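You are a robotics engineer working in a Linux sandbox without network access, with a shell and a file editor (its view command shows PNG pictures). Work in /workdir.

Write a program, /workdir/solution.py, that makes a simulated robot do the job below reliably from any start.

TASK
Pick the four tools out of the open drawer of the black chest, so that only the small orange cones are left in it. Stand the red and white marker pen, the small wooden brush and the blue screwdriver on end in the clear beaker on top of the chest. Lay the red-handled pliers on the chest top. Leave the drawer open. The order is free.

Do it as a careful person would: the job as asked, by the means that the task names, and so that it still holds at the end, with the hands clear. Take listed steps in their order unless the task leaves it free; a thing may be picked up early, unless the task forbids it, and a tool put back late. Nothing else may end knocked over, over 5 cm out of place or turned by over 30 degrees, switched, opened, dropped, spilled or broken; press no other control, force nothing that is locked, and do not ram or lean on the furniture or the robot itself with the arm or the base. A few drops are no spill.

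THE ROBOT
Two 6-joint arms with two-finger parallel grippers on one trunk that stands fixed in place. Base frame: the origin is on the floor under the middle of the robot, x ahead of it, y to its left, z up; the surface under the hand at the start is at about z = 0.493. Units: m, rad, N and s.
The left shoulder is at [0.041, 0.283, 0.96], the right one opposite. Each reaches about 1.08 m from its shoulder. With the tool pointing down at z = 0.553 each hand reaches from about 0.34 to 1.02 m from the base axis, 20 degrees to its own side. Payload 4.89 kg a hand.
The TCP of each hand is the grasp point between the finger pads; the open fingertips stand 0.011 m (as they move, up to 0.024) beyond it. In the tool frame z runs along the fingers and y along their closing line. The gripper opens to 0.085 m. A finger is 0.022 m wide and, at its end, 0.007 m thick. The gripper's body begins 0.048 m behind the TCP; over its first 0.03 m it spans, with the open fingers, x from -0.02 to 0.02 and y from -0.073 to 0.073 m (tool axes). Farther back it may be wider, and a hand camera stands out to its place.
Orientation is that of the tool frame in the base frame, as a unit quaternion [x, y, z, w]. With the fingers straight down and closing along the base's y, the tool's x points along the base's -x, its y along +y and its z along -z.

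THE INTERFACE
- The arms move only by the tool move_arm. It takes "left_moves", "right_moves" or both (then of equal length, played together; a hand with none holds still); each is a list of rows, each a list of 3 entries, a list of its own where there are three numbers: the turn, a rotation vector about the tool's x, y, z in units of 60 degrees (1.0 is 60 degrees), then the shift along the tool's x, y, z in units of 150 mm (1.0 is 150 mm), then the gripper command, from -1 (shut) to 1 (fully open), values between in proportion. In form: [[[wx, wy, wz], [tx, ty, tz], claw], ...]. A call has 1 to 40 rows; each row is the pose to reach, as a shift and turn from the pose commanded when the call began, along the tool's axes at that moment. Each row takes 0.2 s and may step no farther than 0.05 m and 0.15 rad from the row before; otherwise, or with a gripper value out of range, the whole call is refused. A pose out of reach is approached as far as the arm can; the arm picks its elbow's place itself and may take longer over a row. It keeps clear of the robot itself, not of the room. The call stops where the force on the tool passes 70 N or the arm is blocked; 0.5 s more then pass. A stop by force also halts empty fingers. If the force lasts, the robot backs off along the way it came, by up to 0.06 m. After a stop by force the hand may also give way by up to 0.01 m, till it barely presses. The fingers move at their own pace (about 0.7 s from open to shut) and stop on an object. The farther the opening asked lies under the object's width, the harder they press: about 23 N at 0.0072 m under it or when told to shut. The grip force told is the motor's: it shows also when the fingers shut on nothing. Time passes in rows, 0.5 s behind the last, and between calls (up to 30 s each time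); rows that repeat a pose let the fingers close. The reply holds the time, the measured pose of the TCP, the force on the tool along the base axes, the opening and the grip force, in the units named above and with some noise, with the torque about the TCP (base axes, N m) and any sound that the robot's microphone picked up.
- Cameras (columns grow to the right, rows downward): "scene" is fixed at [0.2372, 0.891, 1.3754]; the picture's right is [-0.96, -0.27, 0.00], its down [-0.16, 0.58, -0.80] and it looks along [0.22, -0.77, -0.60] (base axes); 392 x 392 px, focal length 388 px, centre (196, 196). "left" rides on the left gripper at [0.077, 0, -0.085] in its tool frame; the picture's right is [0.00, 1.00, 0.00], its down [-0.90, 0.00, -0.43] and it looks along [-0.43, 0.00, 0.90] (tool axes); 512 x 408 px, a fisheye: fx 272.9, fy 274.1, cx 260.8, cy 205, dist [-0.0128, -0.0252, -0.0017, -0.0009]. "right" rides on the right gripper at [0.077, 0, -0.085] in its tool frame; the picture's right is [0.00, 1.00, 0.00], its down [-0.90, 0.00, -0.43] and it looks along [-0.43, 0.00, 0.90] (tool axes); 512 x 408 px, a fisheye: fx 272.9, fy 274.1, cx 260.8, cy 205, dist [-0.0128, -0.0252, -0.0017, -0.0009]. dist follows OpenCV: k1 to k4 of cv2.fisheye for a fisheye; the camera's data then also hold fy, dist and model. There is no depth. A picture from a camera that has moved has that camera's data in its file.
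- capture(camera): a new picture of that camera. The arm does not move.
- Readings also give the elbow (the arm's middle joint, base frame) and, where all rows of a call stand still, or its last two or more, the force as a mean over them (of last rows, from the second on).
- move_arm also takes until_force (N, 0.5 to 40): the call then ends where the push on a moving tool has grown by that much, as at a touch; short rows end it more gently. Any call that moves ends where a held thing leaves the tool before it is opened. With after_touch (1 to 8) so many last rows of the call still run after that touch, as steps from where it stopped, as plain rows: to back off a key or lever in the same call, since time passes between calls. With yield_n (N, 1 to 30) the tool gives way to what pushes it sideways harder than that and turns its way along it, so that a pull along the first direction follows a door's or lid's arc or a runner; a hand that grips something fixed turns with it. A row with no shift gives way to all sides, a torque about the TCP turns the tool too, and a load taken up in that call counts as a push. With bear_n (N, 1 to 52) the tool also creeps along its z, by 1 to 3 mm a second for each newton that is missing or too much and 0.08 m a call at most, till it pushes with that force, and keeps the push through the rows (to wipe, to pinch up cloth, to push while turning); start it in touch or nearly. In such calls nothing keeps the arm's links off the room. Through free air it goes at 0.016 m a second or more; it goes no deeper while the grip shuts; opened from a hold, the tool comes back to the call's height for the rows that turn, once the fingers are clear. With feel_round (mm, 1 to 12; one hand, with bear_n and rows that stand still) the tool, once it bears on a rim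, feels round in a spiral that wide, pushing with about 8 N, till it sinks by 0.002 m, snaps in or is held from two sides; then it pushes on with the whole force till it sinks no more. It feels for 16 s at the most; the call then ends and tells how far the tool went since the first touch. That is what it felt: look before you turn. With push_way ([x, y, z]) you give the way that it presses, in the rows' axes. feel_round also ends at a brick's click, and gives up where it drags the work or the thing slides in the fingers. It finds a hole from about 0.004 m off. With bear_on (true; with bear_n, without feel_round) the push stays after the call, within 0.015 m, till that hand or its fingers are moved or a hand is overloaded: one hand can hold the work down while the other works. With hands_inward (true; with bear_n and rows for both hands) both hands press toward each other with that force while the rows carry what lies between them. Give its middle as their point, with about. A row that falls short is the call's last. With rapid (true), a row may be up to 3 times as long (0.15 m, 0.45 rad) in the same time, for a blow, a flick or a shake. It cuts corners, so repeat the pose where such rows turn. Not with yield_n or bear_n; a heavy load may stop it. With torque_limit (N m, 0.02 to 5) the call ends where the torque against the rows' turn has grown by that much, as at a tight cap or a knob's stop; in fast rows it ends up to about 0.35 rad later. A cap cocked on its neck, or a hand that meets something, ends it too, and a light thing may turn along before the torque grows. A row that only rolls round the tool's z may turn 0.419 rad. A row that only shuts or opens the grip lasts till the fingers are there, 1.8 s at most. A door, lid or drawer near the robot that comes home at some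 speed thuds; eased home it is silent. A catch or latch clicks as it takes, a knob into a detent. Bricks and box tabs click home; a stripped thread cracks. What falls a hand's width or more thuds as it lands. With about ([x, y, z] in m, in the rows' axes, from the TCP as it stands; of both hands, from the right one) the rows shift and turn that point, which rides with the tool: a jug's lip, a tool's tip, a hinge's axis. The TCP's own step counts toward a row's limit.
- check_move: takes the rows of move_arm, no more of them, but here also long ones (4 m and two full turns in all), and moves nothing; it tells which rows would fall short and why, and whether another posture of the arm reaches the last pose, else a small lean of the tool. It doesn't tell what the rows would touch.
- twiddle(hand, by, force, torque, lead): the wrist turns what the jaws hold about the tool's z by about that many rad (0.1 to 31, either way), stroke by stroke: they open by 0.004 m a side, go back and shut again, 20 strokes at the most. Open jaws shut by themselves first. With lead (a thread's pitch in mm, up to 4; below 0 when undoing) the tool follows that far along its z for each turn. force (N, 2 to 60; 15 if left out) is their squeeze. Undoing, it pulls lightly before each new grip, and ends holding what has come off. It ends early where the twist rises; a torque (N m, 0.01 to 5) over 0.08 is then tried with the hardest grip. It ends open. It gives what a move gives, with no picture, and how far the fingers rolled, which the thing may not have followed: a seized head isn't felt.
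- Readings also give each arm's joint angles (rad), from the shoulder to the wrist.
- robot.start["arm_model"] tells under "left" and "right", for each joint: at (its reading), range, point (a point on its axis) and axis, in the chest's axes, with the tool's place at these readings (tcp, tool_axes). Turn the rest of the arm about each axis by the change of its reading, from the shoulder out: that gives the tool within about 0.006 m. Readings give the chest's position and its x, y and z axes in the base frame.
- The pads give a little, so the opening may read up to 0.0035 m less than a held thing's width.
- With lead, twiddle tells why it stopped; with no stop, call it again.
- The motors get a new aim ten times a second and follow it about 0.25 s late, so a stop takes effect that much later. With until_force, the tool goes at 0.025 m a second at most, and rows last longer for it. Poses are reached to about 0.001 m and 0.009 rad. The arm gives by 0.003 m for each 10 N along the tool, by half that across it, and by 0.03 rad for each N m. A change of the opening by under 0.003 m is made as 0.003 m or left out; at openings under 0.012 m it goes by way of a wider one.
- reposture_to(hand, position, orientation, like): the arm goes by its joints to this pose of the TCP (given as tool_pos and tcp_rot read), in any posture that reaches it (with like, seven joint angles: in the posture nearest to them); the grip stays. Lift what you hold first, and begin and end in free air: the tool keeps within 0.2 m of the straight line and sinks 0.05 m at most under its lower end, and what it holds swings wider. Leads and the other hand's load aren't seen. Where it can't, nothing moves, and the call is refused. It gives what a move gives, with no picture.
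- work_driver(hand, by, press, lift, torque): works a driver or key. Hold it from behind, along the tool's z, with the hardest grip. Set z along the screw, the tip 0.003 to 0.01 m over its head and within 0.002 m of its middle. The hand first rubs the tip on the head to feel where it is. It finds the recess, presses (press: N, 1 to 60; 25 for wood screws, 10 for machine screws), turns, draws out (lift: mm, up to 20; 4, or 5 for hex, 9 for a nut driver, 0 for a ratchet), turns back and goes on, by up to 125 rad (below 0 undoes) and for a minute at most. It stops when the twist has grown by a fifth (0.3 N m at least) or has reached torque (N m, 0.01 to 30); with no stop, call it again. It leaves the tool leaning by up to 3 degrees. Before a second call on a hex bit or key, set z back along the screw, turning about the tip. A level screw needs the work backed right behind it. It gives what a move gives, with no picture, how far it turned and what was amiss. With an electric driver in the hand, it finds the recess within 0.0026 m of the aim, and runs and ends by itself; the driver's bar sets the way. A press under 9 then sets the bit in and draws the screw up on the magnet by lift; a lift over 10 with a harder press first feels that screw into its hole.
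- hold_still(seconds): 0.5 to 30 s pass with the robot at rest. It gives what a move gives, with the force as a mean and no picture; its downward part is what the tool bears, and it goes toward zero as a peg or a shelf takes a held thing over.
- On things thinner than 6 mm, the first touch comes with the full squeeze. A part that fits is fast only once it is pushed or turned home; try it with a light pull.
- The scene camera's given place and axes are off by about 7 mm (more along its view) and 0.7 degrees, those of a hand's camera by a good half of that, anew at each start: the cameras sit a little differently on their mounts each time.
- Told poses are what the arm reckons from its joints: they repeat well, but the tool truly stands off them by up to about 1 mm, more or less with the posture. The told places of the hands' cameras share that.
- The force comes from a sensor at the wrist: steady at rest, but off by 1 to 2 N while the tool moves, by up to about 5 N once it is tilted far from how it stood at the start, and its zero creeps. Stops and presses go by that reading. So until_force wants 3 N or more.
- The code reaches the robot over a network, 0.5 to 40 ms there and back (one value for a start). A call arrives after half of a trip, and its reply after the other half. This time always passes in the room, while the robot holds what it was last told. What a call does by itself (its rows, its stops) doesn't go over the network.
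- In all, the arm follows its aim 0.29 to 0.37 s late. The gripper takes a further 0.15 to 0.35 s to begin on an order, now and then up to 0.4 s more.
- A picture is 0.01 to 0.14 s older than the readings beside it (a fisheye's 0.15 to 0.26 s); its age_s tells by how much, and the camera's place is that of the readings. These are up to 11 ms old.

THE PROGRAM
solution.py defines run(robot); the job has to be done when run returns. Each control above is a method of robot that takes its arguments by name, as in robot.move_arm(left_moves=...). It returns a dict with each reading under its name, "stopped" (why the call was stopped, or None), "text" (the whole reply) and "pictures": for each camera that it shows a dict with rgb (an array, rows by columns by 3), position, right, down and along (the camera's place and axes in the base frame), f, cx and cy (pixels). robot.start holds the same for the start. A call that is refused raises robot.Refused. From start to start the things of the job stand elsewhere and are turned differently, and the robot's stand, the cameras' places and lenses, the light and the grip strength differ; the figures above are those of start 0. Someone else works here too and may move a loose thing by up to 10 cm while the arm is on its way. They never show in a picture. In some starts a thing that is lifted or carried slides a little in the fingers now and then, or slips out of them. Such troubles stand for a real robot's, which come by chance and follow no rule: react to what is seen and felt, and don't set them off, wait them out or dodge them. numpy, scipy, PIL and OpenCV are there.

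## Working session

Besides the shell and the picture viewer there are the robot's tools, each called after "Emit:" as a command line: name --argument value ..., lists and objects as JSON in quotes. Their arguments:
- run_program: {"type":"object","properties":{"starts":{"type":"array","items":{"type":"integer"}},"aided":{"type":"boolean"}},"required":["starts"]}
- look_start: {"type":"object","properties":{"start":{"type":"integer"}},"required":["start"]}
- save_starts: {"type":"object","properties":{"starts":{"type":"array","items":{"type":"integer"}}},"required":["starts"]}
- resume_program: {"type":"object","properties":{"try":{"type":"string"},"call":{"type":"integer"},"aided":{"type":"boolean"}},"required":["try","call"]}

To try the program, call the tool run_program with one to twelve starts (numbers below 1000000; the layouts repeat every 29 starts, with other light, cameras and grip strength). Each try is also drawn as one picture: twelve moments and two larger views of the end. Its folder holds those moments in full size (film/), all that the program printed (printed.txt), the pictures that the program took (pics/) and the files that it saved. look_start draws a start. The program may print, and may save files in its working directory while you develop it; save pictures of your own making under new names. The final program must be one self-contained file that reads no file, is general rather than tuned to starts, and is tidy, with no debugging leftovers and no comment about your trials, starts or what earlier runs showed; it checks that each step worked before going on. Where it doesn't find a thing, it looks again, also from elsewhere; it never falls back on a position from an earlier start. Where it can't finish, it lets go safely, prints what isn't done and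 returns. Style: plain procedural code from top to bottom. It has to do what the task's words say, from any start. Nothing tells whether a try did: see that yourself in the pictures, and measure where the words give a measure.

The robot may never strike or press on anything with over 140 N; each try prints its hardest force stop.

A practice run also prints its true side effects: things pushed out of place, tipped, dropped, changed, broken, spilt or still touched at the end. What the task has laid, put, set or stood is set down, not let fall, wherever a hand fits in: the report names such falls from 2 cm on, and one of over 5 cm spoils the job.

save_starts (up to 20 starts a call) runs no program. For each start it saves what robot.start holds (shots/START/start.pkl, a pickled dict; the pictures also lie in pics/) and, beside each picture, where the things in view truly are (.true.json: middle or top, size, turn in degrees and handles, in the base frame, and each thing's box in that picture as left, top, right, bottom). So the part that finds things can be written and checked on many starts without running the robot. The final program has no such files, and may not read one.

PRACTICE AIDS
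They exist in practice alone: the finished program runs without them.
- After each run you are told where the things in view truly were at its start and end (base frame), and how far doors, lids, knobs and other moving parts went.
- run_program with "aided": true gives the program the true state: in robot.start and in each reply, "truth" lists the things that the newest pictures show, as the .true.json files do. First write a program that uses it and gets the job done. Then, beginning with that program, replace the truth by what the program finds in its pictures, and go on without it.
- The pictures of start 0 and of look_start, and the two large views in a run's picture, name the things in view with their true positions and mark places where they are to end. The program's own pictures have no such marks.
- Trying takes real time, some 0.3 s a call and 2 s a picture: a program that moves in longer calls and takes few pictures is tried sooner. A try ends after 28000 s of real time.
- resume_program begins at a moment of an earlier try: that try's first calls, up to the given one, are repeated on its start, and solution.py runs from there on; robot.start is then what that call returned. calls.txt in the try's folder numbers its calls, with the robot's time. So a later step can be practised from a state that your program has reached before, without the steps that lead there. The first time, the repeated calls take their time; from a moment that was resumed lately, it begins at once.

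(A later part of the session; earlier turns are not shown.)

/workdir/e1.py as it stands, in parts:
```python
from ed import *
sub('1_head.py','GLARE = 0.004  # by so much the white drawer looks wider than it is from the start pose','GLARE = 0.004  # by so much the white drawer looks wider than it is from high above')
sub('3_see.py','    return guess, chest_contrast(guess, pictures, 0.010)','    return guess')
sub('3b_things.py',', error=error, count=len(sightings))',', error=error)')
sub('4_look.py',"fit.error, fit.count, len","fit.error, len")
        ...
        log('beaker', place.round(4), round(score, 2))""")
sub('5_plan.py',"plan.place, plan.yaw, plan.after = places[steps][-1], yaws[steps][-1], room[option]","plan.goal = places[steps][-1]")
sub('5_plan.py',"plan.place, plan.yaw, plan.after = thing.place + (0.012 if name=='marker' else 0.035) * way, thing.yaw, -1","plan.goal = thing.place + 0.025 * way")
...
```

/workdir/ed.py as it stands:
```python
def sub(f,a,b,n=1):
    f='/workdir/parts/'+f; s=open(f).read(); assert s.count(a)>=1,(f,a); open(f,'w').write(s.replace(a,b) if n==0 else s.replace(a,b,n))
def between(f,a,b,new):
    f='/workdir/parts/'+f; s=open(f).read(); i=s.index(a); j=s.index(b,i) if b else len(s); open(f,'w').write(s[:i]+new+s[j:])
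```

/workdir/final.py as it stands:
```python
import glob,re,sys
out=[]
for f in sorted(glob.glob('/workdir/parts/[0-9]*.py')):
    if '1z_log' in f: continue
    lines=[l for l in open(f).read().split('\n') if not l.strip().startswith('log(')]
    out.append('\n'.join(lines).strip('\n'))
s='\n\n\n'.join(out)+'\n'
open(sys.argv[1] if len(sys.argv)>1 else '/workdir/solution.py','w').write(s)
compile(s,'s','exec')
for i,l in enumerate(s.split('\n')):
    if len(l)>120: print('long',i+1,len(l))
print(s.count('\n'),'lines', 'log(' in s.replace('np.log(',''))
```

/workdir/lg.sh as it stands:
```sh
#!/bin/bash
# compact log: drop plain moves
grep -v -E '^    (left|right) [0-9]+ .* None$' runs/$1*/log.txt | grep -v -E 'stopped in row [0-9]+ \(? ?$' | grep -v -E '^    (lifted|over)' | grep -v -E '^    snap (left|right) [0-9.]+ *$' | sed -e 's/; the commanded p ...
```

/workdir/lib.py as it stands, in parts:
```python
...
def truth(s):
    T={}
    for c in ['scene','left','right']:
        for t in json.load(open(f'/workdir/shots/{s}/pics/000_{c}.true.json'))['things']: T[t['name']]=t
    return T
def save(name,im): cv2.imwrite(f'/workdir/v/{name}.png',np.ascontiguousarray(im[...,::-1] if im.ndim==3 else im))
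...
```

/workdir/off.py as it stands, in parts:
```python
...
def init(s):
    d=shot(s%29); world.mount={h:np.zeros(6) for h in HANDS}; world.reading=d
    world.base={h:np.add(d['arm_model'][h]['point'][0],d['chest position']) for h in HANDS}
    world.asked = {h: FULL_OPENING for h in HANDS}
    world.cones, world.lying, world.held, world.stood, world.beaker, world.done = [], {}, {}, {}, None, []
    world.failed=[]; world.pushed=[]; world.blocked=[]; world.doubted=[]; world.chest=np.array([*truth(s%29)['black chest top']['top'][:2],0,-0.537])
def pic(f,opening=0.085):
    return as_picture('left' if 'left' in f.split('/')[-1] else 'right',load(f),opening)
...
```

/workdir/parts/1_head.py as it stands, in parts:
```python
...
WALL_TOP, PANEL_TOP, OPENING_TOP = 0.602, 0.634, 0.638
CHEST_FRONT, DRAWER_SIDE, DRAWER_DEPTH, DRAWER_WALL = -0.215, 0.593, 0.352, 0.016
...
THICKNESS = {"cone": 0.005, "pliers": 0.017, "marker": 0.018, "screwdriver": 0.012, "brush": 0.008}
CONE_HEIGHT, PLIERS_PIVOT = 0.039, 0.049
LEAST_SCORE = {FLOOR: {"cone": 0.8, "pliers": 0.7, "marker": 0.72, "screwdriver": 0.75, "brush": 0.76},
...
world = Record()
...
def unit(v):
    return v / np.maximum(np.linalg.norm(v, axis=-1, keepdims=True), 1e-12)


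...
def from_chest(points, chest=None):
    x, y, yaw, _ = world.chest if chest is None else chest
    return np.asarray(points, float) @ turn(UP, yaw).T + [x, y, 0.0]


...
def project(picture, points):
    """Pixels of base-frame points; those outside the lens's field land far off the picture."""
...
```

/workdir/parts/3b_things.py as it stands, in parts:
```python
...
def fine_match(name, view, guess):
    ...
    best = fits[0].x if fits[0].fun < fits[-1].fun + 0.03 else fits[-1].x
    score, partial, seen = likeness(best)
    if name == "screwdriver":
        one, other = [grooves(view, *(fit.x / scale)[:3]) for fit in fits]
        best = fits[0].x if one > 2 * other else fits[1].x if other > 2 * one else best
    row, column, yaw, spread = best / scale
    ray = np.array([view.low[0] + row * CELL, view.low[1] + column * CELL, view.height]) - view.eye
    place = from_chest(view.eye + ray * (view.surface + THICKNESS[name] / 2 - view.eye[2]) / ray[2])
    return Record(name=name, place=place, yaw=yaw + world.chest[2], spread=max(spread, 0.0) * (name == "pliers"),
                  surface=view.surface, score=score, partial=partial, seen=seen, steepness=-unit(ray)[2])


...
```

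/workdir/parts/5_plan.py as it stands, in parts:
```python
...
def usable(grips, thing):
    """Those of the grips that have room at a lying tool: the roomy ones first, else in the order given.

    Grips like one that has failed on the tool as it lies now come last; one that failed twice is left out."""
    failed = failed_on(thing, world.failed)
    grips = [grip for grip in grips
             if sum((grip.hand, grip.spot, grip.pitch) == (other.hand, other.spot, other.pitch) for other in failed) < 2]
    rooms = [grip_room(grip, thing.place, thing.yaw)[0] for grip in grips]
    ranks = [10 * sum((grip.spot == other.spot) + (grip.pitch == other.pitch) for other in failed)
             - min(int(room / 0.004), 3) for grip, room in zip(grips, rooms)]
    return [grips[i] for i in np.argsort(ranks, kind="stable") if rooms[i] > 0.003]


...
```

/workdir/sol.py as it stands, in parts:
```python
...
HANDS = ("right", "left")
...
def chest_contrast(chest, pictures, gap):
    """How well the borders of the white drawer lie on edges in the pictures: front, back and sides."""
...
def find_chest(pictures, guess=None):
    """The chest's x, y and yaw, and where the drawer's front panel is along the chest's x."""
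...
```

```bash
cd /workdir && grep -n "log(" /tmp/fin.py | grep -v np.log; sed -n 1123p /tmp/fin.py; cat > lint.py <<'EOF'
import ast,sys,re,collections
s=open(sys.argv[1]).read(); t=ast.parse(s)
names=collections.Counter(n.id for n in ast.walk(t) if isinstance(n,ast.Name) and isinstance(n.ctx,ast.Load))
for n in t.body:
    if isinstance(n,ast.FunctionDef):
        if not names[n.name]: print('unused function',n.name)
        loads={m.id for m in ast.walk(n) if isinstance(m,ast.Name) and isinstance(m.ctx,ast.Load)}
        for m in ast.walk(n):
            if isinstance(m,ast.Name) and isinstance(m.ctx,ast.Store) and m.id not in loads and m.id!='_': print('unused var',n.name,m.id)
            if isinstance(m,ast.arg) and m.arg not in loads: print('unused arg',n.name,m.arg)
    if isinstance(n,ast.Assign):
        for m in ast.walk(n):
            if isinstance(m,ast.Name) and isinstance(m.ctx,ast.Store) and not names[m.id]: print('unused const',m.id)
attrs={n.attr for n in ast.walk(t) if isinstance(n,ast.Attribute) and isinstance(n.ctx,ast.Load)}
for n in ast.walk(t):
    if isinstance(n,ast.Attribute) and isinstance(n.ctx,ast.Store) and n.attr not in attrs: print('unused attr',n.attr)
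    if isinstance(n,ast.Call) and getattr(n.func,'id','')=='Record':
        for k in n.keywords:
            if k.arg and k.arg not in attrs: print('unused field',k.arg)
EOF
python3 lint.py /tmp/fin.py
```

```text
57:# The stretch of each rod (u in mm) that shows through the beaker's wall, and its tint: log(R / G), log(G / B).
             if sum((grip.hand, grip.spot, grip.pitch) == (other.hand, other.spot, other.pitch) for other in failed) < 2]
unused function run
```

```bash
cd /workdir && python3 - <<'EOF'
from ed import *
sub('5_plan.py','''    grips = [grip for grip in grips
             if sum((grip.hand, grip.spot, grip.pitch) == (other.hand, other.spot, other.pitch) for other in failed) < 2]
''','''    kinds = [(grip.hand, grip.spot, grip.pitch) for grip in failed]
    grips = [grip for grip in grips if kinds.count((grip.hand, grip.spot, grip.pitch)) < 2]
''')
sub('3b_things.py','''    return Record(name=name, place=place, yaw=yaw + world.chest[2], spread=max(spread, 0.0) * (name == "pliers"),
                  surface=view.surface, score=score, partial=partial, seen=seen, steepness=-unit(ray)[2])''','''    spread = np.clip(spread, 0.0, PLIERS_SPREAD) * (name == "pliers")
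    return Record(name=name, place=place, yaw=yaw + world.chest[2], spread=spread, surface=view.surface,
                  score=score, partial=partial, seen=seen, steepness=-unit(ray)[2])''')
sub('1_head.py','CONE_HEIGHT, PLIERS_PIVOT = 0.039, 0.049','CONE_HEIGHT, PLIERS_PIVOT, PLIERS_SPREAD = 0.039, 0.049, 0.24')
EOF
python3 final.py /tmp/fin.py; ./build.sh; tail -45 solution.py
```

```text
1599 lines True
    """Run the steps in turn; if one does not work out, say why and leave the rest."""
    try:
        for step in steps:
            step()
    except (Trouble, world.robot.Refused) as trouble:
        print(trouble)
        log('TROUBLE', trouble)


def work():
    """Work on one tool at a time; one that resists is left for later."""
    while open_names := [name for name in TOOLS if name not in world.done and world.tries[name] < 40]:
        name = min(open_names, key=lambda name: world.tries[name] // 14)
        world.tries[name] += 1
        try_steps(empty_hands, functools.partial(advance, name))


def let_go():
    """The last resort: set what is still held down on whatever lies under it."""
    for hand, grip in list(world.held.items()):
        slide(hand, pose_of(hand)[0] * [1, 1, 0] + FLOOR * UP, step=0.004, until_force=4)
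        set_opening(hand, grip.opening)
        del world.held[hand]
        back_off(hand)


def run(robot):
    world.robot, world.reading, world.active, world.calibrated = robot, robot.start, None, False
    world.base = {h: np.add(robot.start["arm_model"][h]["point"][0], robot.start["chest position"]) for h in HANDS}
    world.mount = {hand: np.zeros(6) for hand in HANDS}
    world.asked = {hand: FULL_OPENING for hand in HANDS}
    world.cones, world.beaker, world.done = [], None, set()
    world.failed, world.pushed, world.blocked, world.doubted = [], [], [], []
    world.lying, world.last_seen, world.held, world.stood = {}, {}, {}, {}
    world.tries = dict.fromkeys(TOOLS, 0)
    for _ in range(3):
        try_steps(survey)
        if world.calibrated:
            work()
            break
    try_steps(empty_hands)
    try_steps(let_go, park_both)
    for name in TOOLS:
        if name not in world.done:
            print(f"not done: the {name}")
```

Emit:
run_program --starts '[117,118,119,120,122,124,126,129,132,134,135,136]' --aided true

```text
start 117: the program ran to its end; ended at 533 s after 182 calls; force stops 0; side effects: none; picture: runs/016_start117/film.png
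truly, at the start (base frame, m): precision screwdriver middle [0.618, -0.185, 0.5], turned -90.0 degrees; lab beaker middle [1.046, -0.101, 0.867], turned 129.0 degrees; dusting brush middle [0.802, 0.035, 0.498], turned -116.0 degrees; marker pen middle [0.586, 0.236, 0.502], turned 51.0 degrees; pliers middle [0.814, -0.164, 0.501], turned 127.0 degrees; black chest top top [1.055, 0.255, 0.82], turned -90.0 degrees
truly, at the end (base frame, m): precision screwdriver middle [1.052, -0.107, 0.888], turned -85.0 degrees; lab beaker middle [1.046, -0.101, 0.867], turned 129.0 degrees; dusting brush middle [1.059, -0.099, 0.886], turned 34.0 degrees; marker pen middle [1.033, -0.084, 0.891], turned -54.0 degrees; pliers middle [0.906, 0.089, 0.828], turned -105.0 degrees; black chest top top [1.055, 0.255, 0.82], turned -90.0 degrees
truly, parts that move: top black chest drawer slides from 0 (shut) to 343 (open) mm: 0 at the start, 0 to 0 on the way, 0 at the end; second black chest drawer slides from 0 (shut) to 343 (open) mm: 340 at the start, 340 to 340 on the way, 340 at the end; screwdriver swivel top turns from 0 (shut) to 360 (open) degrees: 0 at the start, -0.1 to 0 on the way, -0.1 at the end; third black chest drawer slides from 0 (shut) to 343 (open) mm: 0 at the start, 0 to 0 on the way, 0 at the end

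start 118: the program ran to its end; ended at 583 s after 205 calls; force stops 0; side effects: none; picture: runs/016_start118/film.png
truly, at the start (base frame, m): precision screwdriver middle [0.618, -0.185, 0.5], turned -90.0 degrees; lab beaker middle [1.059, -0.23, 0.867], turned 82.0 degrees; dusting brush middle [0.674, 0.365, 0.498], turned -120.0 degrees; marker pen middle [0.612, 0.159, 0.502], turned 156.0 degrees; pliers middle [0.758, 0.065, 0.501], turned 96.0 degrees; black chest top top [1.055, 0.255, 0.82], turned -90.0 degrees
truly, at the end (base frame, m): precision screwdriver middle [1.065, -0.222, 0.887], turned -116.0 degrees; lab beaker middle [1.059, -0.23, 0.867], turned 82.0 degrees; dusting brush middle [1.036, -0.228, 0.889], turned 166.0 degrees; marker pen middle [1.045, -0.214, 0.891], turned -25.0 degrees; pliers middle [0.938, 0.122, 0.828], turned 135.0 degrees; black chest top top [1.055, 0.255, 0.82], turned -90.0 degrees
truly, parts that move: top black chest drawer slides from 0 (shut) to 343 (open) mm: 0 at the start, 0 to 0 on the way, 0 at the end; second black chest drawer slides from 0 (shut) to 343 (open) mm: 340 at the start, 340 to 340 on the way, 340 at the end; screwdriver swivel top turns from 0 (shut) to 360 (open) degrees: 0 at the start, 0 to 0 on the way, 0 at the end; third black chest drawer slides from 0 (shut) to 343 (open) mm: 0 at the start, 0 to 0 on the way, 0 at the end
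the fingers did not meet the surface beside the pliers

start 119: the program ran to its end; ended at 74 s after 41 calls; force stops 0; side effects: none; picture: runs/016_start119/film.png
truly, at the start (base frame, m): precision screwdriver middle [0.618, -0.185, 0.5], turned -90.0 degrees; lab beaker middle [0.933, -0.331, 0.867], turned 134.0 degrees; dusting brush middle [0.778, 0.213, 0.498], turned 84.0 degrees; marker pen middle [0.612, 0.157, 0.502], turned 176.0 degrees; pliers middle [0.668, -0.126, 0.501], turned 174.0 degrees; black chest top top [1.055, 0.255, 0.82], turned -90.0 degrees
truly, at the end (base frame, m): precision screwdriver middle [0.618, -0.185, 0.5], turned -90.0 degrees; lab beaker middle [0.933, -0.331, 0.867], turned 134.0 degrees; dusting brush middle [0.778, 0.213, 0.498], turned 84.0 degrees; marker pen middle [0.612, 0.157, 0.502], turned 176.0 degrees; pliers middle [0.668, -0.126, 0.501], turned 174.0 degrees; black chest top top [1.055, 0.255, 0.82], turned -90.0 degrees
the beaker is not to be seen
the beaker is not to be seen
the beaker is not to be seen
not done: the pliers
not done: the marker
not done: the brush
not done: the screwdriver

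start 120: the program ran to its end; ended at 876 s after 303 calls; force stops 0; side effects: none; picture: runs/016_start120/film.png
truly, at the start (base frame, m): precision screwdriver middle [0.618, -0.185, 0.5], turned -90.0 degrees; lab beaker middle [0.925, -0.125, 0.867], turned 78.0 degrees; dusting brush middle [0.653, 0.278, 0.498], turned -98.0 degrees; marker pen middle [0.587, 0.172, 0.502], turned -66.0 degrees; pliers middle [0.799, -0.094, 0.501], turned -139.0 degrees; black chest top top [1.055, 0.255, 0.82], turned -90.0 degrees
truly, at the end (base frame, m): precision screwdriver middle [0.92, -0.133, 0.887], turned -61.0 degrees; lab beaker middle [0.925, -0.125, 0.867], turned 78.0 degrees; dusting brush middle [0.942, -0.131, 0.888], turned 16.0 degrees; marker pen middle [0.942, -0.116, 0.891], turned -162.0 degrees; pliers middle [0.925, 0.12, 0.828], turned -134.0 degrees; black chest top top [1.055, 0.255, 0.82], turned -90.0 degrees
truly, parts that move: screwdriver swivel top turns from 0 (shut) to 360 (open) degrees: 0 at the start, -0.2 to 19.7 on the way, 19.7 at the end; top black chest drawer slides from 0 (shut) to 343 (open) mm: 0 at the start, 0 to 0 on the way, 0 at the end; second black chest drawer slides from 0 (shut) to 343 (open) mm: 340 at the start, 339.9 to 340 on the way, 339.9 at the end; third black chest drawer slides from 0 (shut) to 343 (open) mm: 0 at the start, 0 to 0 on the way, 0 at the end
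the left hand stopped on its way: stopped in row 20 (left hand): the held thing left the tool; the commanded pose is now the measured one
the marker is not where it was
the right hand stopped on its way: stopped in row 8 (right hand): the held thing left the tool; the commanded pose is now the measured one
the brush slipped out of the fingers
the right hand stopped on its way: stopped in row 17 (right hand): the held thing left the tool; the commanded pose is now the measured one
the brush slipped out of the fingers

start 122: the program ran to its end; ended at 1503 s after 514 calls; force stops 0; side effects: none; picture: runs/016_start122/film.png
truly, at the start (base frame, m): precision screwdriver middle [0.618, -0.185, 0.5], turned -90.0 degrees; lab beaker middle [0.984, 0.069, 0.867], turned 117.0 degrees; dusting brush middle [0.84, 0.055, 0.498], turned 88.0 degrees; marker pen middle [0.606, 0.17, 0.502], turned -8.0 degrees; pliers middle [0.823, -0.127, 0.501], turned -76.0 degrees; black chest top top [1.055, 0.255, 0.82], turned -90.0 degrees
truly, at the end (base frame, m): precision screwdriver middle [0.991, 0.07, 0.887], turned -117.0 degrees; lab beaker middle [0.984, 0.069, 0.867], turned 117.0 degrees; dusting brush middle [1.001, 0.083, 0.887], turned 103.0 degrees; marker pen middle [0.983, 0.089, 0.892], turned -86.0 degrees; pliers middle [0.926, -0.158, 0.828], turned -59.0 degrees; black chest top top [1.055, 0.255, 0.82], turned -90.0 degrees
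truly, parts that move: top black chest drawer slides from 0 (shut) to 343 (open) mm: 0 at the start, 0 to 0 on the way, 0 at the end; second black chest drawer slides from 0 (shut) to 343 (open) mm: 340 at the start, 340 to 340.1 on the way, 340 at the end; screwdriver swivel top turns from 0 (shut) to 360 (open) degrees: 0 at the start, -0.1 to 1.4 on the way, 1.4 at the end; third black chest drawer slides from 0 (shut) to 343 (open) mm: 0 at the start, 0 to 0 on the way, 0 at the end
the right hand stopped on its way: stopped in row 10 (right hand): the held thing left the tool; the commanded pose is now the measured one
the right hand stopped on its way: stopped in row 15 (right hand): the held thing left the tool; the commanded pose is now the measured one
the screwdriver slipped out of the fingers
the screwdriver cannot be brought to the beaker
the screwdriver cannot be brought to the beaker
the screwdriver cannot be brought to the beaker
the screwdriver cannot be brought to the beaker
the screwdriver cannot be brought to the beaker
the screwdriver cannot be brought to the beaker
the screwdriver cannot be brought to the beaker
the screwdriver slipped out of the fingers
the screwdriver slipped out of the fingers
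the screwdriver cannot be brought to the beaker
the screwdriver cannot be brought to the beaker

start 124: the program ran to its end; ended at 796 s after 262 calls; force stops 0; side effects: none; picture: runs/016_start124/film.png
truly, at the start (base frame, m): precision screwdriver middle [0.619, -0.235, 0.5], turned -90.0 degrees; lab beaker middle [0.884, -0.3, 0.867], turned 21.0 degrees; dusting brush middle [0.607, 0.285, 0.498], turned 154.0 degrees; marker pen middle [0.545, 0.113, 0.502], turned -90.0 degrees; pliers middle [0.774, 0.071, 0.501], turned -114.0 degrees; black chest top top [1.055, 0.205, 0.82], turned -90.0 degrees
truly, at the end (base frame, m): precision screwdriver middle [0.86, -0.308, 0.897], turned -84.0 degrees; lab beaker middle [0.884, -0.3, 0.867], turned 21.0 degrees; dusting brush middle [0.901, -0.315, 0.889], turned -67.0 degrees; marker pen middle [0.894, -0.284, 0.891], turned -114.0 degrees; pliers middle [0.929, 0.012, 0.828], turned -133.0 degrees; black chest top top [1.055, 0.205, 0.82], turned -90.0 degrees
truly, parts that move: screwdriver swivel top turns from 0 (shut) to 360 (open) degrees: 0 at the start, 0 to 3.7 on the way, 3.7 at the end; top black chest drawer slides from 0 (shut) to 343 (open) mm: 0 at the start, 0 to 0 on the way, 0 at the end; second black chest drawer slides from 0 (shut) to 343 (open) mm: 340 at the start, 339.7 to 340 on the way, 339.7 at the end; third black chest drawer slides from 0 (shut) to 343 (open) mm: 0 at the start, 0 to 0 on the way, 0 at the end
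the fingers missed the pliers

start 126: the program ran to its end; ended at 645 s after 220 calls; force stops 0; side effects: none; picture: runs/016_start126/film.png
truly, at the start (base frame, m): precision screwdriver middle [0.619, -0.235, 0.5], turned -90.0 degrees; lab beaker middle [1.01, -0.198, 0.867], turned 57.0 degrees; dusting brush middle [0.618, 0.273, 0.498], turned 178.0 degrees; marker pen middle [0.567, 0.186, 0.502], turned -67.0 degrees; pliers middle [0.781, -0.176, 0.501], turned 128.0 degrees; black chest top top [1.055, 0.205, 0.82], turned -90.0 degrees
truly, at the end (base frame, m): precision screwdriver middle [0.986, -0.202, 0.897], turned -77.0 degrees; lab beaker middle [1.01, -0.199, 0.867], turned 58.0 degrees; dusting brush middle [1.017, -0.219, 0.889], turned -105.0 degrees; marker pen middle [1.016, -0.18, 0.891], turned -110.0 degrees; pliers middle [0.93, 0.011, 0.828], turned -135.0 degrees; black chest top top [1.055, 0.205, 0.82], turned -90.0 degrees
truly, parts that move: top black chest drawer slides from 0 (shut) to 343 (open) mm: 0 at the start, 0 to 0 on the way, 0 at the end; second black chest drawer slides from 0 (shut) to 343 (open) mm: 340 at the start, 340 to 340 on the way, 340 at the end; screwdriver swivel top turns from 0 (shut) to 360 (open) degrees: 0 at the start, 0 to 0 on the way, 0 at the end; third black chest drawer slides from 0 (shut) to 343 (open) mm: 0 at the start, 0 to 0 on the way, 0 at the end
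the fingers missed the brush

start 129: the program ran to its end; ended at 562 s after 199 calls; force stops 0; side effects: none; picture: runs/016_start129/film.png
truly, at the start (base frame, m): precision screwdriver middle [0.618, -0.185, 0.5], turned -90.0 degrees; lab beaker middle [0.977, -0.058, 0.867], turned -79.0 degrees; dusting brush middle [0.771, 0.245, 0.498], turned -22.0 degrees; marker pen middle [0.615, 0.164, 0.502], turned 37.0 degrees; pliers middle [0.732, -0.133, 0.501], turned -174.0 degrees; black chest top top [1.055, 0.255, 0.82], turned -90.0 degrees
truly, at the end (base frame, m): precision screwdriver middle [0.985, -0.064, 0.887], turned -90.0 degrees; lab beaker middle [0.977, -0.058, 0.867], turned -79.0 degrees; dusting brush middle [0.989, -0.053, 0.886], turned 68.0 degrees; marker pen middle [0.98, -0.041, 0.891], turned -104.0 degrees; pliers middle [0.906, 0.176, 0.828], turned -105.0 degrees; black chest top top [1.055, 0.255, 0.82], turned -90.0 degrees
truly, parts that move: top black chest drawer slides from 0 (shut) to 343 (open) mm: 0 at the start, 0 to 0 on the way, 0 at the end; screwdriver swivel top turns from 0 (shut) to 360 (open) degrees: 0 at the start, -3.9 to 0 on the way, -3.9 at the end; second black chest drawer slides from 0 (shut) to 343 (open) mm: 340 at the start, 340 to 340 on the way, 340 at the end; third black chest drawer slides from 0 (shut) to 343 (open) mm: 0 at the start, 0 to 0 on the way, 0 at the end

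start 132: the program ran to its end; ended at 687 s after 234 calls; force stops 0; side effects: none; picture: runs/016_start132/film.png
truly, at the start (base frame, m): precision screwdriver middle [0.619, -0.135, 0.5], turned -90.0 degrees; lab beaker middle [0.941, -0.065, 0.867], turned 18.0 degrees; dusting brush middle [0.815, 0.261, 0.498], turned -124.0 degrees; marker pen middle [0.599, 0.249, 0.502], turned -54.0 degrees; pliers middle [0.851, -0.116, 0.501], turned 77.0 degrees; black chest top top [1.055, 0.305, 0.82], turned -90.0 degrees
truly, at the end (base frame, m): precision screwdriver middle [0.917, -0.067, 0.897], turned -54.0 degrees; lab beaker middle [0.941, -0.065, 0.867], turned 18.0 degrees; dusting brush middle [0.944, -0.086, 0.889], turned -117.0 degrees; marker pen middle [0.946, -0.045, 0.891], turned -103.0 degrees; pliers middle [0.924, 0.173, 0.828], turned 105.0 degrees; black chest top top [1.055, 0.305, 0.82], turned -90.0 degrees
truly, parts that move: screwdriver swivel top turns from 0 (shut) to 360 (open) degrees: 0 at the start, 0 to 0 on the way, -0 at the end; top black chest drawer slides from 0 (shut) to 343 (open) mm: 0 at the start, 0 to 0 on the way, 0 at the end; second black chest drawer slides from 0 (shut) to 343 (open) mm: 340 at the start, 340 to 340.2 on the way, 340.2 at the end; third black chest drawer slides from 0 (shut) to 343 (open) mm: 0 at the start, 0 to 0 on the way, 0 at the end
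the fingers missed the brush

start 134: the program ran to its end; ended at 527 s after 195 calls; force stops 0; side effects: none; picture: runs/016_start134/film.png
truly, at the start (base frame, m): precision screwdriver middle [0.419, -0.285, 0.5], turned -90.0 degrees; lab beaker middle [0.888, -0.294, 0.867], turned 58.0 degrees; dusting brush middle [0.409, 0.252, 0.498], turned -126.0 degrees; marker pen middle [0.411, 0.08, 0.502], turned -56.0 degrees; pliers middle [0.594, 0.119, 0.501], turned 60.0 degrees; black chest top top [0.855, 0.155, 0.82], turned -90.0 degrees
truly, at the end (base frame, m): precision screwdriver middle [0.863, -0.291, 0.897], turned -96.0 degrees; lab beaker middle [0.888, -0.295, 0.867], turned 58.0 degrees; dusting brush middle [0.894, -0.318, 0.89], turned -143.0 degrees; marker pen middle [0.9, -0.278, 0.891], turned -131.0 degrees; pliers middle [0.738, 0.131, 0.828], turned 59.0 degrees; black chest top top [0.855, 0.155, 0.82], turned -90.0 degrees
truly, parts that move: top black chest drawer slides from 0 (shut) to 343 (open) mm: 0 at the start, 0 to 0 on the way, 0 at the end; second black chest drawer slides from 0 (shut) to 343 (open) mm: 340 at the start, 340 to 340 on the way, 340 at the end; screwdriver swivel top turns from 0 (shut) to 360 (open) degrees: 0 at the start, 0 to 0 on the way, 0 at the end

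start 135: the program ran to its end; ended at 711 s after 255 calls; force stops 0; side effects: none; picture: runs/016_start135/film.png
truly, at the start (base frame, m): precision screwdriver middle [0.569, -0.185, 0.5], turned -90.0 degrees; lab beaker middle [0.94, -0.305, 0.867], turned 55.0 degrees; dusting brush middle [0.769, 0.243, 0.498], turned -144.0 degrees; marker pen middle [0.567, 0.166, 0.502], turned -89.0 degrees; pliers middle [0.761, 0.084, 0.501], turned 80.0 degrees; black chest top top [1.005, 0.255, 0.82], turned -90.0 degrees
truly, at the end (base frame, m): precision screwdriver middle [0.948, -0.3, 0.887], turned -175.0 degrees; lab beaker middle [0.94, -0.305, 0.867], turned 55.0 degrees; dusting brush middle [0.931, -0.284, 0.889], turned 96.0 degrees; marker pen middle [0.946, -0.288, 0.892], turned -98.0 degrees; pliers middle [0.872, 0.086, 0.828], turned 89.0 degrees; black chest top top [1.005, 0.255, 0.82], turned -90.0 degrees
truly, parts that move: top black chest drawer slides from 0 (shut) to 343 (open) mm: 0 at the start, 0 to 0 on the way, 0 at the end; second black chest drawer slides from 0 (shut) to 343 (open) mm: 340 at the start, 340 to 340.1 on the way, 340 at the end; screwdriver swivel top turns from 0 (shut) to 360 (open) degrees: 0 at the start, 0 to 0.4 on the way, 0.4 at the end; third black chest drawer slides from 0 (shut) to 343 (open) mm: 0 at the start, 0 to 0 on the way, 0 at the end
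the pliers slipped out of the fingers
the marker slipped out of the fingers
the screwdriver slipped out of the fingers
the screwdriver slipped out of the fingers

start 136: the program ran to its end; ended at 621 s after 212 calls; force stops 0; side effects: none; picture: runs/016_start136/film.png
truly, at the start (base frame, m): precision screwdriver middle [0.619, -0.185, 0.5], turned -90.0 degrees; lab beaker middle [0.899, -0.244, 0.867], turned -155.0 degrees; dusting brush middle [0.607, 0.351, 0.498], turned -166.0 degrees; marker pen middle [0.589, 0.229, 0.502], turned 50.0 degrees; pliers middle [0.797, 0.171, 0.501], turned -108.0 degrees; black chest top top [1.055, 0.255, 0.82], turned -90.0 degrees
truly, at the end (base frame, m): precision screwdriver middle [0.905, -0.246, 0.887], turned -84.0 degrees; lab beaker middle [0.899, -0.244, 0.867], turned -155.0 degrees; dusting brush middle [0.917, -0.238, 0.888], turned 60.0 degrees; marker pen middle [0.904, -0.226, 0.892], turned -113.0 degrees; pliers middle [0.906, -0.002, 0.828], turned -105.0 degrees; black chest top top [1.055, 0.255, 0.82], turned -90.0 degrees
truly, parts that move: screwdriver swivel top turns from 0 (shut) to 360 (open) degrees: 0 at the start, 0 to 3.5 on the way, 3.5 at the end; top black chest drawer slides from 0 (shut) to 343 (open) mm: 0 at the start, 0 to 0 on the way, 0 at the end; second black chest drawer slides from 0 (shut) to 343 (open) mm: 340 at the start, 340 to 340.2 on the way, 340.2 at the end; third black chest drawer slides from 0 (shut) to 343 (open) mm: 0 at the start, 0 to 0 on the way, 0 at the end
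```

```bash
cd /workdir && ./lg.sh 016_start119 130 | head -30; ls runs/016_start119/pics | head -40; echo; ./lg.sh 016_start122 130 | grep -v "see " | tail -130 | head -90
```

```text
beaker [ 0.9253 -0.3177  0.914 ] 0.23
  rim [ 0.8943 -0.319   0.914 ] 0.08 0.04
beaker [0.9735 0.2169 0.914 ] 0.22
beaker [ 0.8933 -0.314   0.914 ] 0.14
TROUBLE the beaker is not to be seen
beaker [ 1.0301 -0.2995  0.914 ] 0.08
beaker [ 0.9253 -0.3187  0.914 ] 0.22
beaker [0.9745 0.2179 0.914 ] 0.2
beaker [ 0.8972 -0.313   0.914 ] 0.14
TROUBLE the beaker is not to be seen
beaker [ 0.8923 -0.319   0.914 ] 0.09
beaker [ 0.9253 -0.3187  0.914 ] 0.24
  rim [ 0.8943 -0.319   0.914 ] 0.07 0.04
beaker [0.9735 0.2159 0.914 ] 0.22
beaker [ 0.9003 -0.3149  0.914 ] 0.15
TROUBLE the beaker is not to be seen
000_left.json
000_left.png
000_right.json
000_right.png
000_scene.json
000_scene.png
005_right.json
005_right.png
009_right.json
009_right.png
012_right.json
012_right.png
016_right.json
016_right.png
020_right.json
020_right.png
023_right.json
023_right.png
027_right.json
027_right.png
031_right.json
031_right.png
035_right.json
035_right.png
038_right.json
038_right.png
042_right.json
042_right.png
046_right.json
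046_right.png
050_right.json
050_right.png

  lay 0.0085
pick marker right 0.0 0.04 1 0.0404
  early -0.0002
    right 26 {} t 262 [0.6369 0.2155 0.6077] [-0.4  0.  -0.7] 0.0 stopped in row 10 (right hand): the held thing left the tool
TROUBLE the right hand stopped on its way: stopped in row 10 (right hand): the held thing left the tool
pick marker right 0.0 0.0 1 0.038
  early -0.0004
  lay 0.0011
pick marker right 35.0 -0.054 1.0 0.038
  early -0.0004
    snap right 0.0168 inhand along -2 y 1 across 1 tilt 86
  rim [0.9849 0.0706 0.914 ] 0.57 0.2
  seat 0 1
  plan [28. 88. 60.] 0.014
    snap right 0.0168 inhand along -1 y 0 across 1 tilt 90
  rim [0.9849 0.0736 0.914 ] 0.49 0.2
  stand 0.0018
  rim [0.9849 0.0696 0.914 ] 0.49 0.15
  standing marker 0.5 [('scr', False, np.float64(0.13)), ('bru', False, np.float64(0.02))]
push brush left True 0.0052 to [0.8148 0.0551 0.497 ]
push brush right False 0.0049 to [0.7436 0.0455 0.497 ]
pick brush right 0.0 0.005 1 0.0295
  early -0.0001
  lay -0.0005
pick brush right 45.0 0.054 -1.0 0.036
  early -6.1153e-05
    right 40 {} t 580 [0.7045 0.1287 0.7996] [-1.5  1.2 -2.7] 0.0 stopped in row 15 (right hand): the held thing left the tool
TROUBLE the right hand stopped on its way: stopped in row 15 (right hand): the held thing left the tool
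pick brush right 35.0 0.054 -1.0 0.036
  early -0.0004
    snap right 0.0139 inhand along -1 y 0 across -2 tilt 79
  rim [0.9849 0.0696 0.914 ] 0.48 0.26
  seat -1 2
  plan [ 43. 343. 300.] 0.0097
    snap right 0.0139 inhand along 0 y 0 across -2 tilt 91
  rim [0.9849 0.0716 0.914 ] 0.47 0.09
  stand 0.0042
  rim [0.9839 0.0716 0.914 ] 0.54 0.09
  standing brush 0.14 [('mar', True, np.float64(0.5)), ('scr', False, np.float64(0.29))]
  rim [0.9839 0.0706 0.914 ] 0.4 0.24
  standing brush 0.42 [('mar', True, np.float64(0.5)), ('scr', False, np.float64(0.1))]
pick scr left 0.0 -0.03 -1 0.0335
  early 0.0003
    left 8 {} t 720 [ 0.644  -0.184   0.5794] [-0.5  0.6  0.3] 0.0 stopped in row 6 (left hand): the held thing left the tool
TROUBLE the scr slipped out of the fingers
pick scr right 0.0 -0.03 1 0.0335
  early -2.8250e-05
  lay -0.0006
pick scr right 45.0 -0.05 1.0 0.0345
  early -0.0002
    snap right 0.0119 inhand along -10 y 0 across -3 tilt 178
  rim [0.9839 0.0706 0.914 ] 0.47 0.24
  seat -5 6
TROUBLE the scr cannot be brought to the beaker
  lay -0.0001
pick scr right 45.0 -0.05 1.0 0.0345
  early -0.0002
    snap right 0.0119 inhand along -11 y 0 across -4 tilt 176
  rim [0.9839 0.0706 0.914 ] 0.48 0.25
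  seat -6 8
TROUBLE the scr cannot be brought to the beaker
  lay -4.3069e-07
pick scr right 45.0 -0.05 1.0 0.0345
  early -0.0001
    snap right 0.0119 inhand along -12 y 0 across -4 tilt 177
  rim [0.9849 0.0706 0.914 ] 0.45 0.25
  seat -7 8
TROUBLE the scr cannot be brought to the beaker
  lay -0.0002
pick scr right 45.0 -0.05 1.0 0.0345
  early -0.0002
    snap right 0.0119 inhand along -10 y 0 across -3 tilt 178
  rim [0.9829 0.0716 0.914 ] 0.46 0.25
  seat -5 6
TROUBLE the scr cannot be brought to the beaker
  lay -0.0003
pick scr right 45.0 -0.05 1.0 0.0345
  early -0.0001
    snap right 0.0125 inhand along -8 y 0 across -2 tilt 180
  rim [0.9839 0.0706 0.914 ] 0.49 0.26
  seat -3 5
TROUBLE the scr cannot be brought to the beaker
  lay -0.0001
pick scr right 45.0 -0.05 1.0 0.0345
  early -0.0001
    snap right 0.0125 inhand along -8 y 1 across -0 tilt 178
  rim [0.9819 0.0716 0.914 ] 0.46 0.25
  seat -3 3
TROUBLE the scr cannot be brought to the beaker
  lay 9.9569e-05
```

```bash
cd /workdir && python3 -c "
from PIL import Image
import glob
p=sorted(glob.glob('runs/016_start119/pics/*_right.png'))[:6]
W=Image.new('RGB',(512*3,408*2))
for i,f in enumerate(p): W.paste(Image.open(f).convert('RGB'),(512*(i%3),408*(i//3)))
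W.save('v/a.png'); print(p)
"; cat off.py | head -60; cat pics.py
```

```text
['runs/016_start119/pics/000_right.png', 'runs/016_start119/pics/005_right.png', 'runs/016_start119/pics/009_right.png', 'runs/016_start119/pics/012_right.png', 'runs/016_start119/pics/016_right.png', 'runs/016_start119/pics/020_right.png']
import subprocess; subprocess.run('cat parts/[0-8]*.py > sol.py',shell=True,cwd='/workdir')
from lib import shot,truth,load,save,montage,gamma
import numpy as np,time,glob,cv2,sys
import sol
from sol import *
def init(s):
    d=shot(s%29); world.mount={h:np.zeros(6) for h in HANDS}; world.reading=d
    world.base={h:np.add(d['arm_model'][h]['point'][0],d['chest position']) for h in HANDS}
    world.asked = {h: FULL_OPENING for h in HANDS}
    world.cones, world.lying, world.held, world.stood, world.beaker, world.done = [], {}, {}, {}, None, []
    world.failed=[]; world.pushed=[]; world.blocked=[]; world.doubted=[]; world.chest=np.array([*truth(s%29)['black chest top']['top'][:2],0,-0.537])
def pic(f,opening=0.085):
    return as_picture('left' if 'left' in f.split('/')[-1] else 'right',load(f),opening)
NAMES={'pliers':'pliers','marker':'marker pen','brush':'dusting brush','screwdriver':'precision screwdriver'}
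def err(s,t):
    if t.name=='cone': return ''
    T=truth(s%29)[NAMES[t.name]]; yaw=np.radians(180 if t.name=='screwdriver' else T['yaw']); d=t.place-T['centre']
    return f"({d@heading(yaw)*1000:.1f},{d@heading(yaw+np.pi/2)*1000:.1f},{(np.degrees(t.yaw-yaw)+180)%360-180:.1f})"
def true_world(s):
    init(s); T=truth(s%29)
    world.cones=[Record(name='cone',place=from_chest([x,y,FLOOR+0.0025]),yaw=0.,spread=0.) for x in (-0.446,-0.376) for y in (-0.32,-0.26,-0.2)]
    for n,full in NAMES.items():
        yaw=np.radians(180 if n=='screwdriver' else T[full]['yaw']); c=np.array(T[full]['centre'])
        if n=='pliers': c=c+0.008*heading(yaw+np.pi/2)
        c[2]=FLOOR+THICKNESS[n]/2
        world.lying[n]=Record(name=n,place=c,yaw=yaw,surface=FLOOR,spread=0.)
    world.beaker=np.array([*T['lab beaker']['centre'][:2],BEAKER_RIM])
    world.reading=dict(world.reading)
    for h in HANDS: world.reading[h+'_tool_pos']=[0.46,world.base[h][1]*1.15,1.16]
def gs(g): return f'{g.hand[0]}{np.degrees(g.pitch):.0f}'
import re
def from_run(run):
    L=open(f'runs/{run}/log.txt').read(); init(int(run.split('start')[1]))
    world.mount={h:np.array(re.search(h+r' mount \[(.*?)\]',L).group(1).split(),float) for h in HANDS}
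    world.done=[]
def ts(t): return f'{t.name[:4]}:{t.score:.2f}/{t.seen:.2f}/{t.spread:.2f}@{t.place[:2].round(4)},{np.degrees(t.yaw)%360:.0f}'
from pics import snaps,tile
def snap_pic(run,s):
    f,_,_,j=s; world.held={}
    if j['grip']:
        n,sp,fa,pi=j['grip']; world.held={j['hand']:make_grip(j['hand'],n,sp,fa,pi,0.022)}
    world.chest=np.array(j['chest']); world.stood=j['stood']
    return pic(f,j['opening'])
def tru(s,name):
    return next((t for t in s[3]['truth'] or [] if name in t['name']),None)
import sys,glob,cv2,re,json,os
from lib import *
def snaps(run):
    """(file, head line, next line, json) for each snap in the log"""
    d=glob.glob(f'runs/{run}')[0]; fs=[f for f in sorted(glob.glob(d+'/pics/*.png'),key=lambda f:int(f.split('/')[-1].split('_')[0])) if '/000_' not in f]
    L=open(d+'/log.txt').read().split('\n'); idx=[i for i,l in enumerate(L) if l.startswith('    snap')]
    J=[json.loads(l) for l in open(d+'/snaps.jsonl')] if os.path.exists(d+'/snaps.jsonl') else [None]*len(fs)
    out=[]
    for f,i,j in zip(fs,idx,J):
        head=next((l for l in L[i::-1] if l and not l.startswith(' ')),'')
        out.append((f,head,L[i+1],j))
    return out
def tile(f,label='',crop=(0,340,50,470)):
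    im=gamma(load(f)['rgb'][crop[0]:crop[1],crop[2]:crop[3]],0.75).copy(); cv2.putText(im,f.split('/')[1][9:]+' '+f.split('/')[-1][:-4]+' '+label,(3,im.shape[0]-6),0,0.45,(255,255,0),1); return im
```

View /workdir/v/a.png

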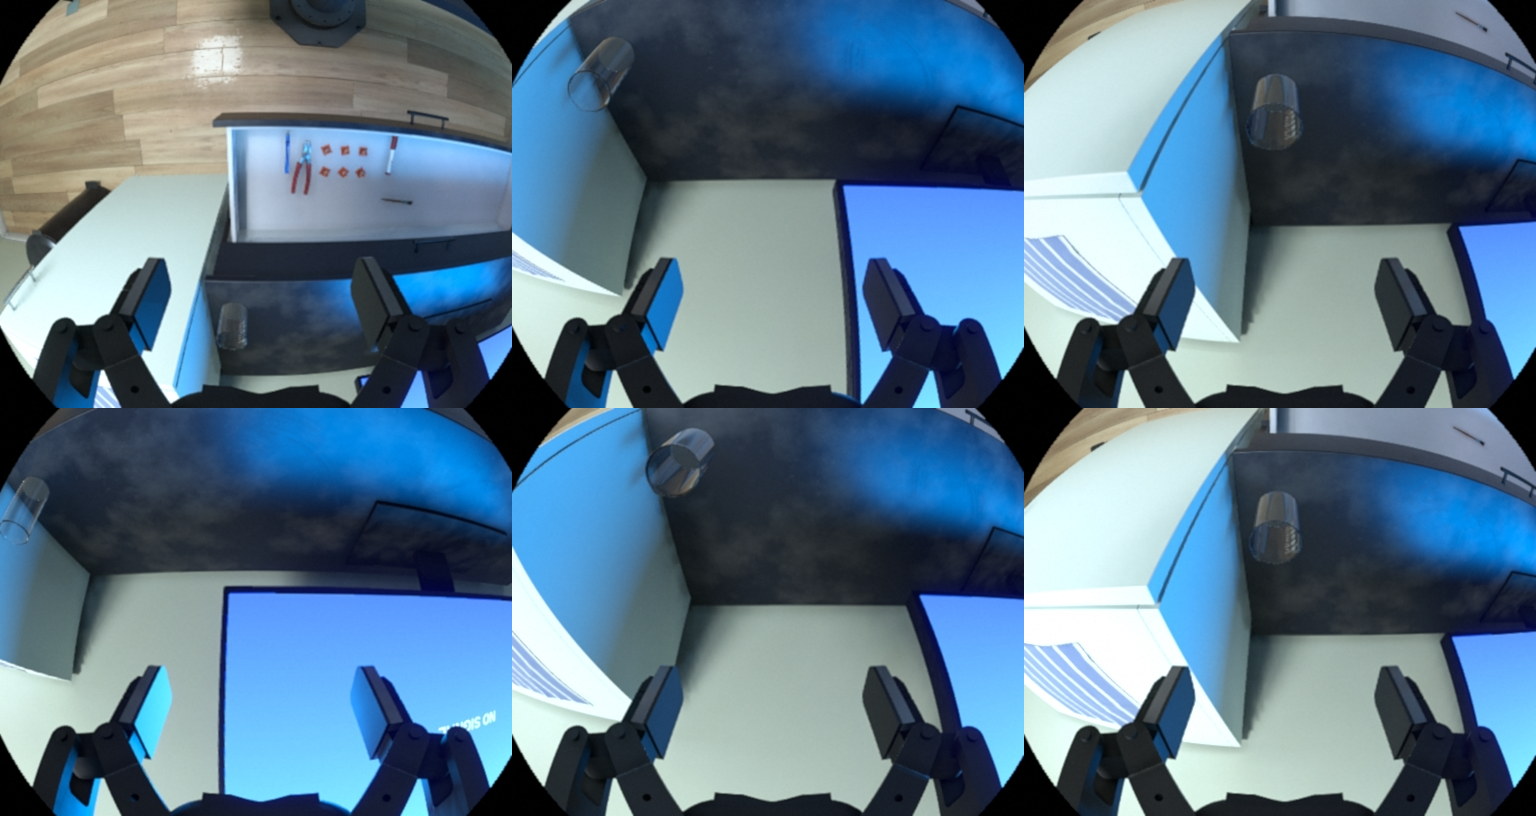

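```bash
cd /workdir && cat lib.py | head -50; cat > c1.py <<'EOF'
from off import *
import sol
def first(run):
    s=int(run.split('start')[1]); init(s)
    return [pic(f'{run}/pics/000_{h}.png') for h in HANDS],s
for run in sorted(glob.glob('runs/016_*')):
    P,s=first(run); g=find_chest(P); T=truth(s%29)['black chest top']['top']
    print(s,(g-[T[0],T[1],0,-0.537]).round(4),chest_contrast(g,P,0.01).round(2),chest_contrast(np.array([T[0],T[1],0,-0.537]),P,0.01).round(2))
EOF
python3 c1.py
```

```text
import numpy as np, cv2, json, pickle
from scipy.spatial.transform import Rotation as Rot
def project(cam, P):
    d = np.asarray(P, float) - cam["position"]
    x, y, z = d @ np.asarray(cam["right"]), d @ np.asarray(cam["down"]), d @ np.asarray(cam["along"])
    if "dist" in cam:
        r = np.maximum(np.hypot(x, y), 1e-9); t = np.arctan2(r, z); k = cam["dist"]; t2=t*t
        s = t * (1 + t2*(k[0] + t2*(k[1] + t2*(k[2] + t2*k[3])))) / r
        s = np.where(t<1.35,s,1e3/r)
    else:
        s = 1 / np.maximum(z, 1e-6)
    return np.stack([cam["cx"] + cam["f"] * x * s, cam["cy"] + cam.get("fy", cam["f"]) * y * s], -1)
def ray(cam, uv):
    uv=np.asarray(uv,float)
    x=(uv[...,0]-cam['cx'])/cam['f']; y=(uv[...,1]-cam['cy'])/cam.get('fy',cam['f'])
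    if 'dist' in cam:
        td=np.maximum(np.hypot(x,y),1e-9); t=td.copy(); k=cam['dist']
        for _ in range(12):
            t2=t*t; t=td/(1 + t2*(k[0] + t2*(k[1] + t2*(k[2] + t2*k[3]))))
        x,y,z=x/td*np.sin(t),y/td*np.sin(t),np.cos(t)
    else: z=np.ones_like(x)
    d=x[...,None]*np.asarray(cam['right'])+y[...,None]*np.asarray(cam['down'])+z[...,None]*np.asarray(cam['along'])
    return d/np.linalg.norm(d,axis=-1,keepdims=True)
def onz(cam,uv,z):
    d=ray(cam,uv); p=np.asarray(cam['position'])
    return p+d*((z-p[2])/d[...,2])[...,None]
def tri(obs):
    A=np.zeros((3,3));b=np.zeros(3)
    for cam,uv in obs:
        d=ray(cam,uv); M=np.eye(3)-np.outer(d,d); A+=M; b+=M@cam['position']
    p=np.linalg.solve(A,b)
    return p.round(4),[float(np.linalg.norm(project(c,p)-uv).round(1)) for c,uv in obs]
def load(path):
    c=json.load(open(path.replace('.png','.json'))); c={k:(np.array(v) if isinstance(v,list) else v) for k,v in c.items()}
    c['rgb']=cv2.imread(path)[...,::-1].copy(); return c
def shot(s): return pickle.load(open(f'/workdir/shots/{s}/start.pkl','rb'))
def truth(s):
    T={}
    for c in ['scene','left','right']:
        for t in json.load(open(f'/workdir/shots/{s}/pics/000_{c}.true.json'))['things']: T[t['name']]=t
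    return T
def save(name,im): cv2.imwrite(f'/workdir/v/{name}.png',np.ascontiguousarray(im[...,::-1] if im.ndim==3 else im))
def montage(ims,n):
    h=max(i.shape[0] for i in ims); w=max(i.shape[1] for i in ims)
    ims=[np.pad(i if i.ndim==3 else np.dstack([i]*3),((0,h-i.shape[0]),(0,w-i.shape[1]),(0,0))) for i in ims]
    while len(ims)%n: ims.append(np.zeros_like(ims[0]))
    return np.vstack([np.hstack(ims[i:i+n]) for i in range(0,len(ims),n)])
def gamma(im,g=0.6): return (255*(im/255.)**g).astype(np.uint8)
def drawbox(im,cam,lo,hi,col,k=1):
    import itertools
117 [-0.0007  0.0023 -0.0038 -0.    ] [1.2  0.81 0.78] [1.18 0.77 0.96]
118 [-0.0042 -0.0089 -0.0032  0.0043] [1.32 1.34 1.1 ] [ 1.31  1.27 -0.14]
119 [-0.0015  0.0528  0.0108 -0.0021] [1.34 1.08 0.51] [ 1.32  1.05 -0.19]
120 [-0.0182  0.0008  0.0069  0.0117] [1.16 0.77 0.75] [1.01 0.62 0.7 ]
122 [-0.0037  0.0015 -0.0019  0.005 ] [1.26 1.46 0.4 ] [1.25 1.41 0.64]
124 [ 0.002   0.0035 -0.0038 -0.0011] [1.3  1.4  1.09] [1.3  1.43 1.24]
126 [ 0.0059 -0.0052 -0.002   0.001 ] [0.6  0.64 0.92] [0.93 0.8  0.78]
129 [-0.0009  0.061   0.0008 -0.0013] [1.23 1.18 0.56] [1.23 1.22 0.13]
132 [-0.0027  0.0088  0.0075  0.0026] [1.2  0.95 1.36] [1.23 1.03 1.43]
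134 [-0.002  -0.0006  0.0035  0.0051] [1.24 1.22 1.35] [1.17 1.22 1.26]
135 [-0.0009 -0.002   0.0027  0.0016] [1.26 1.48 0.93] [1.3  1.46 0.56]
136 [-0.0084  0.0092  0.0032  0.0024] [1.17 1.45 1.3 ] [1.08 1.14 0.99]
```

```bash
cd /workdir && cat > c2.py <<'EOF'
from off import *
ims=[]
for run in ['runs/016_start119','runs/016_start129','runs/016_start118','runs/016_start126']:
    s=int(run.split('start')[1]); init(s)
    row=[]
    for h in HANDS:
        P=pic(f'{run}/pics/000_{h}.png'); im=cv2.resize(P.rgb,None,fx=2,fy=2,interpolation=cv2.INTER_CUBIC)
        for side in (-1,1):
            for q in project(P,from_chest([(x,side*(DRAWER_SIDE+DRAWER_WALL),WALL_TOP) for x in np.linspace(-0.517,-0.275,6)])):
                cv2.circle(im,(int(q[0]*2),int(q[1]*2)),1,(255,0,0),-1)
        row.append(im[150:650,250:800] if h=='right' else im[150:650,0:1024])
    ims.append(np.hstack(row))
save('a',np.vstack(ims[:3]))
EOF
python3 c2.py
```

```text
(no output)
```

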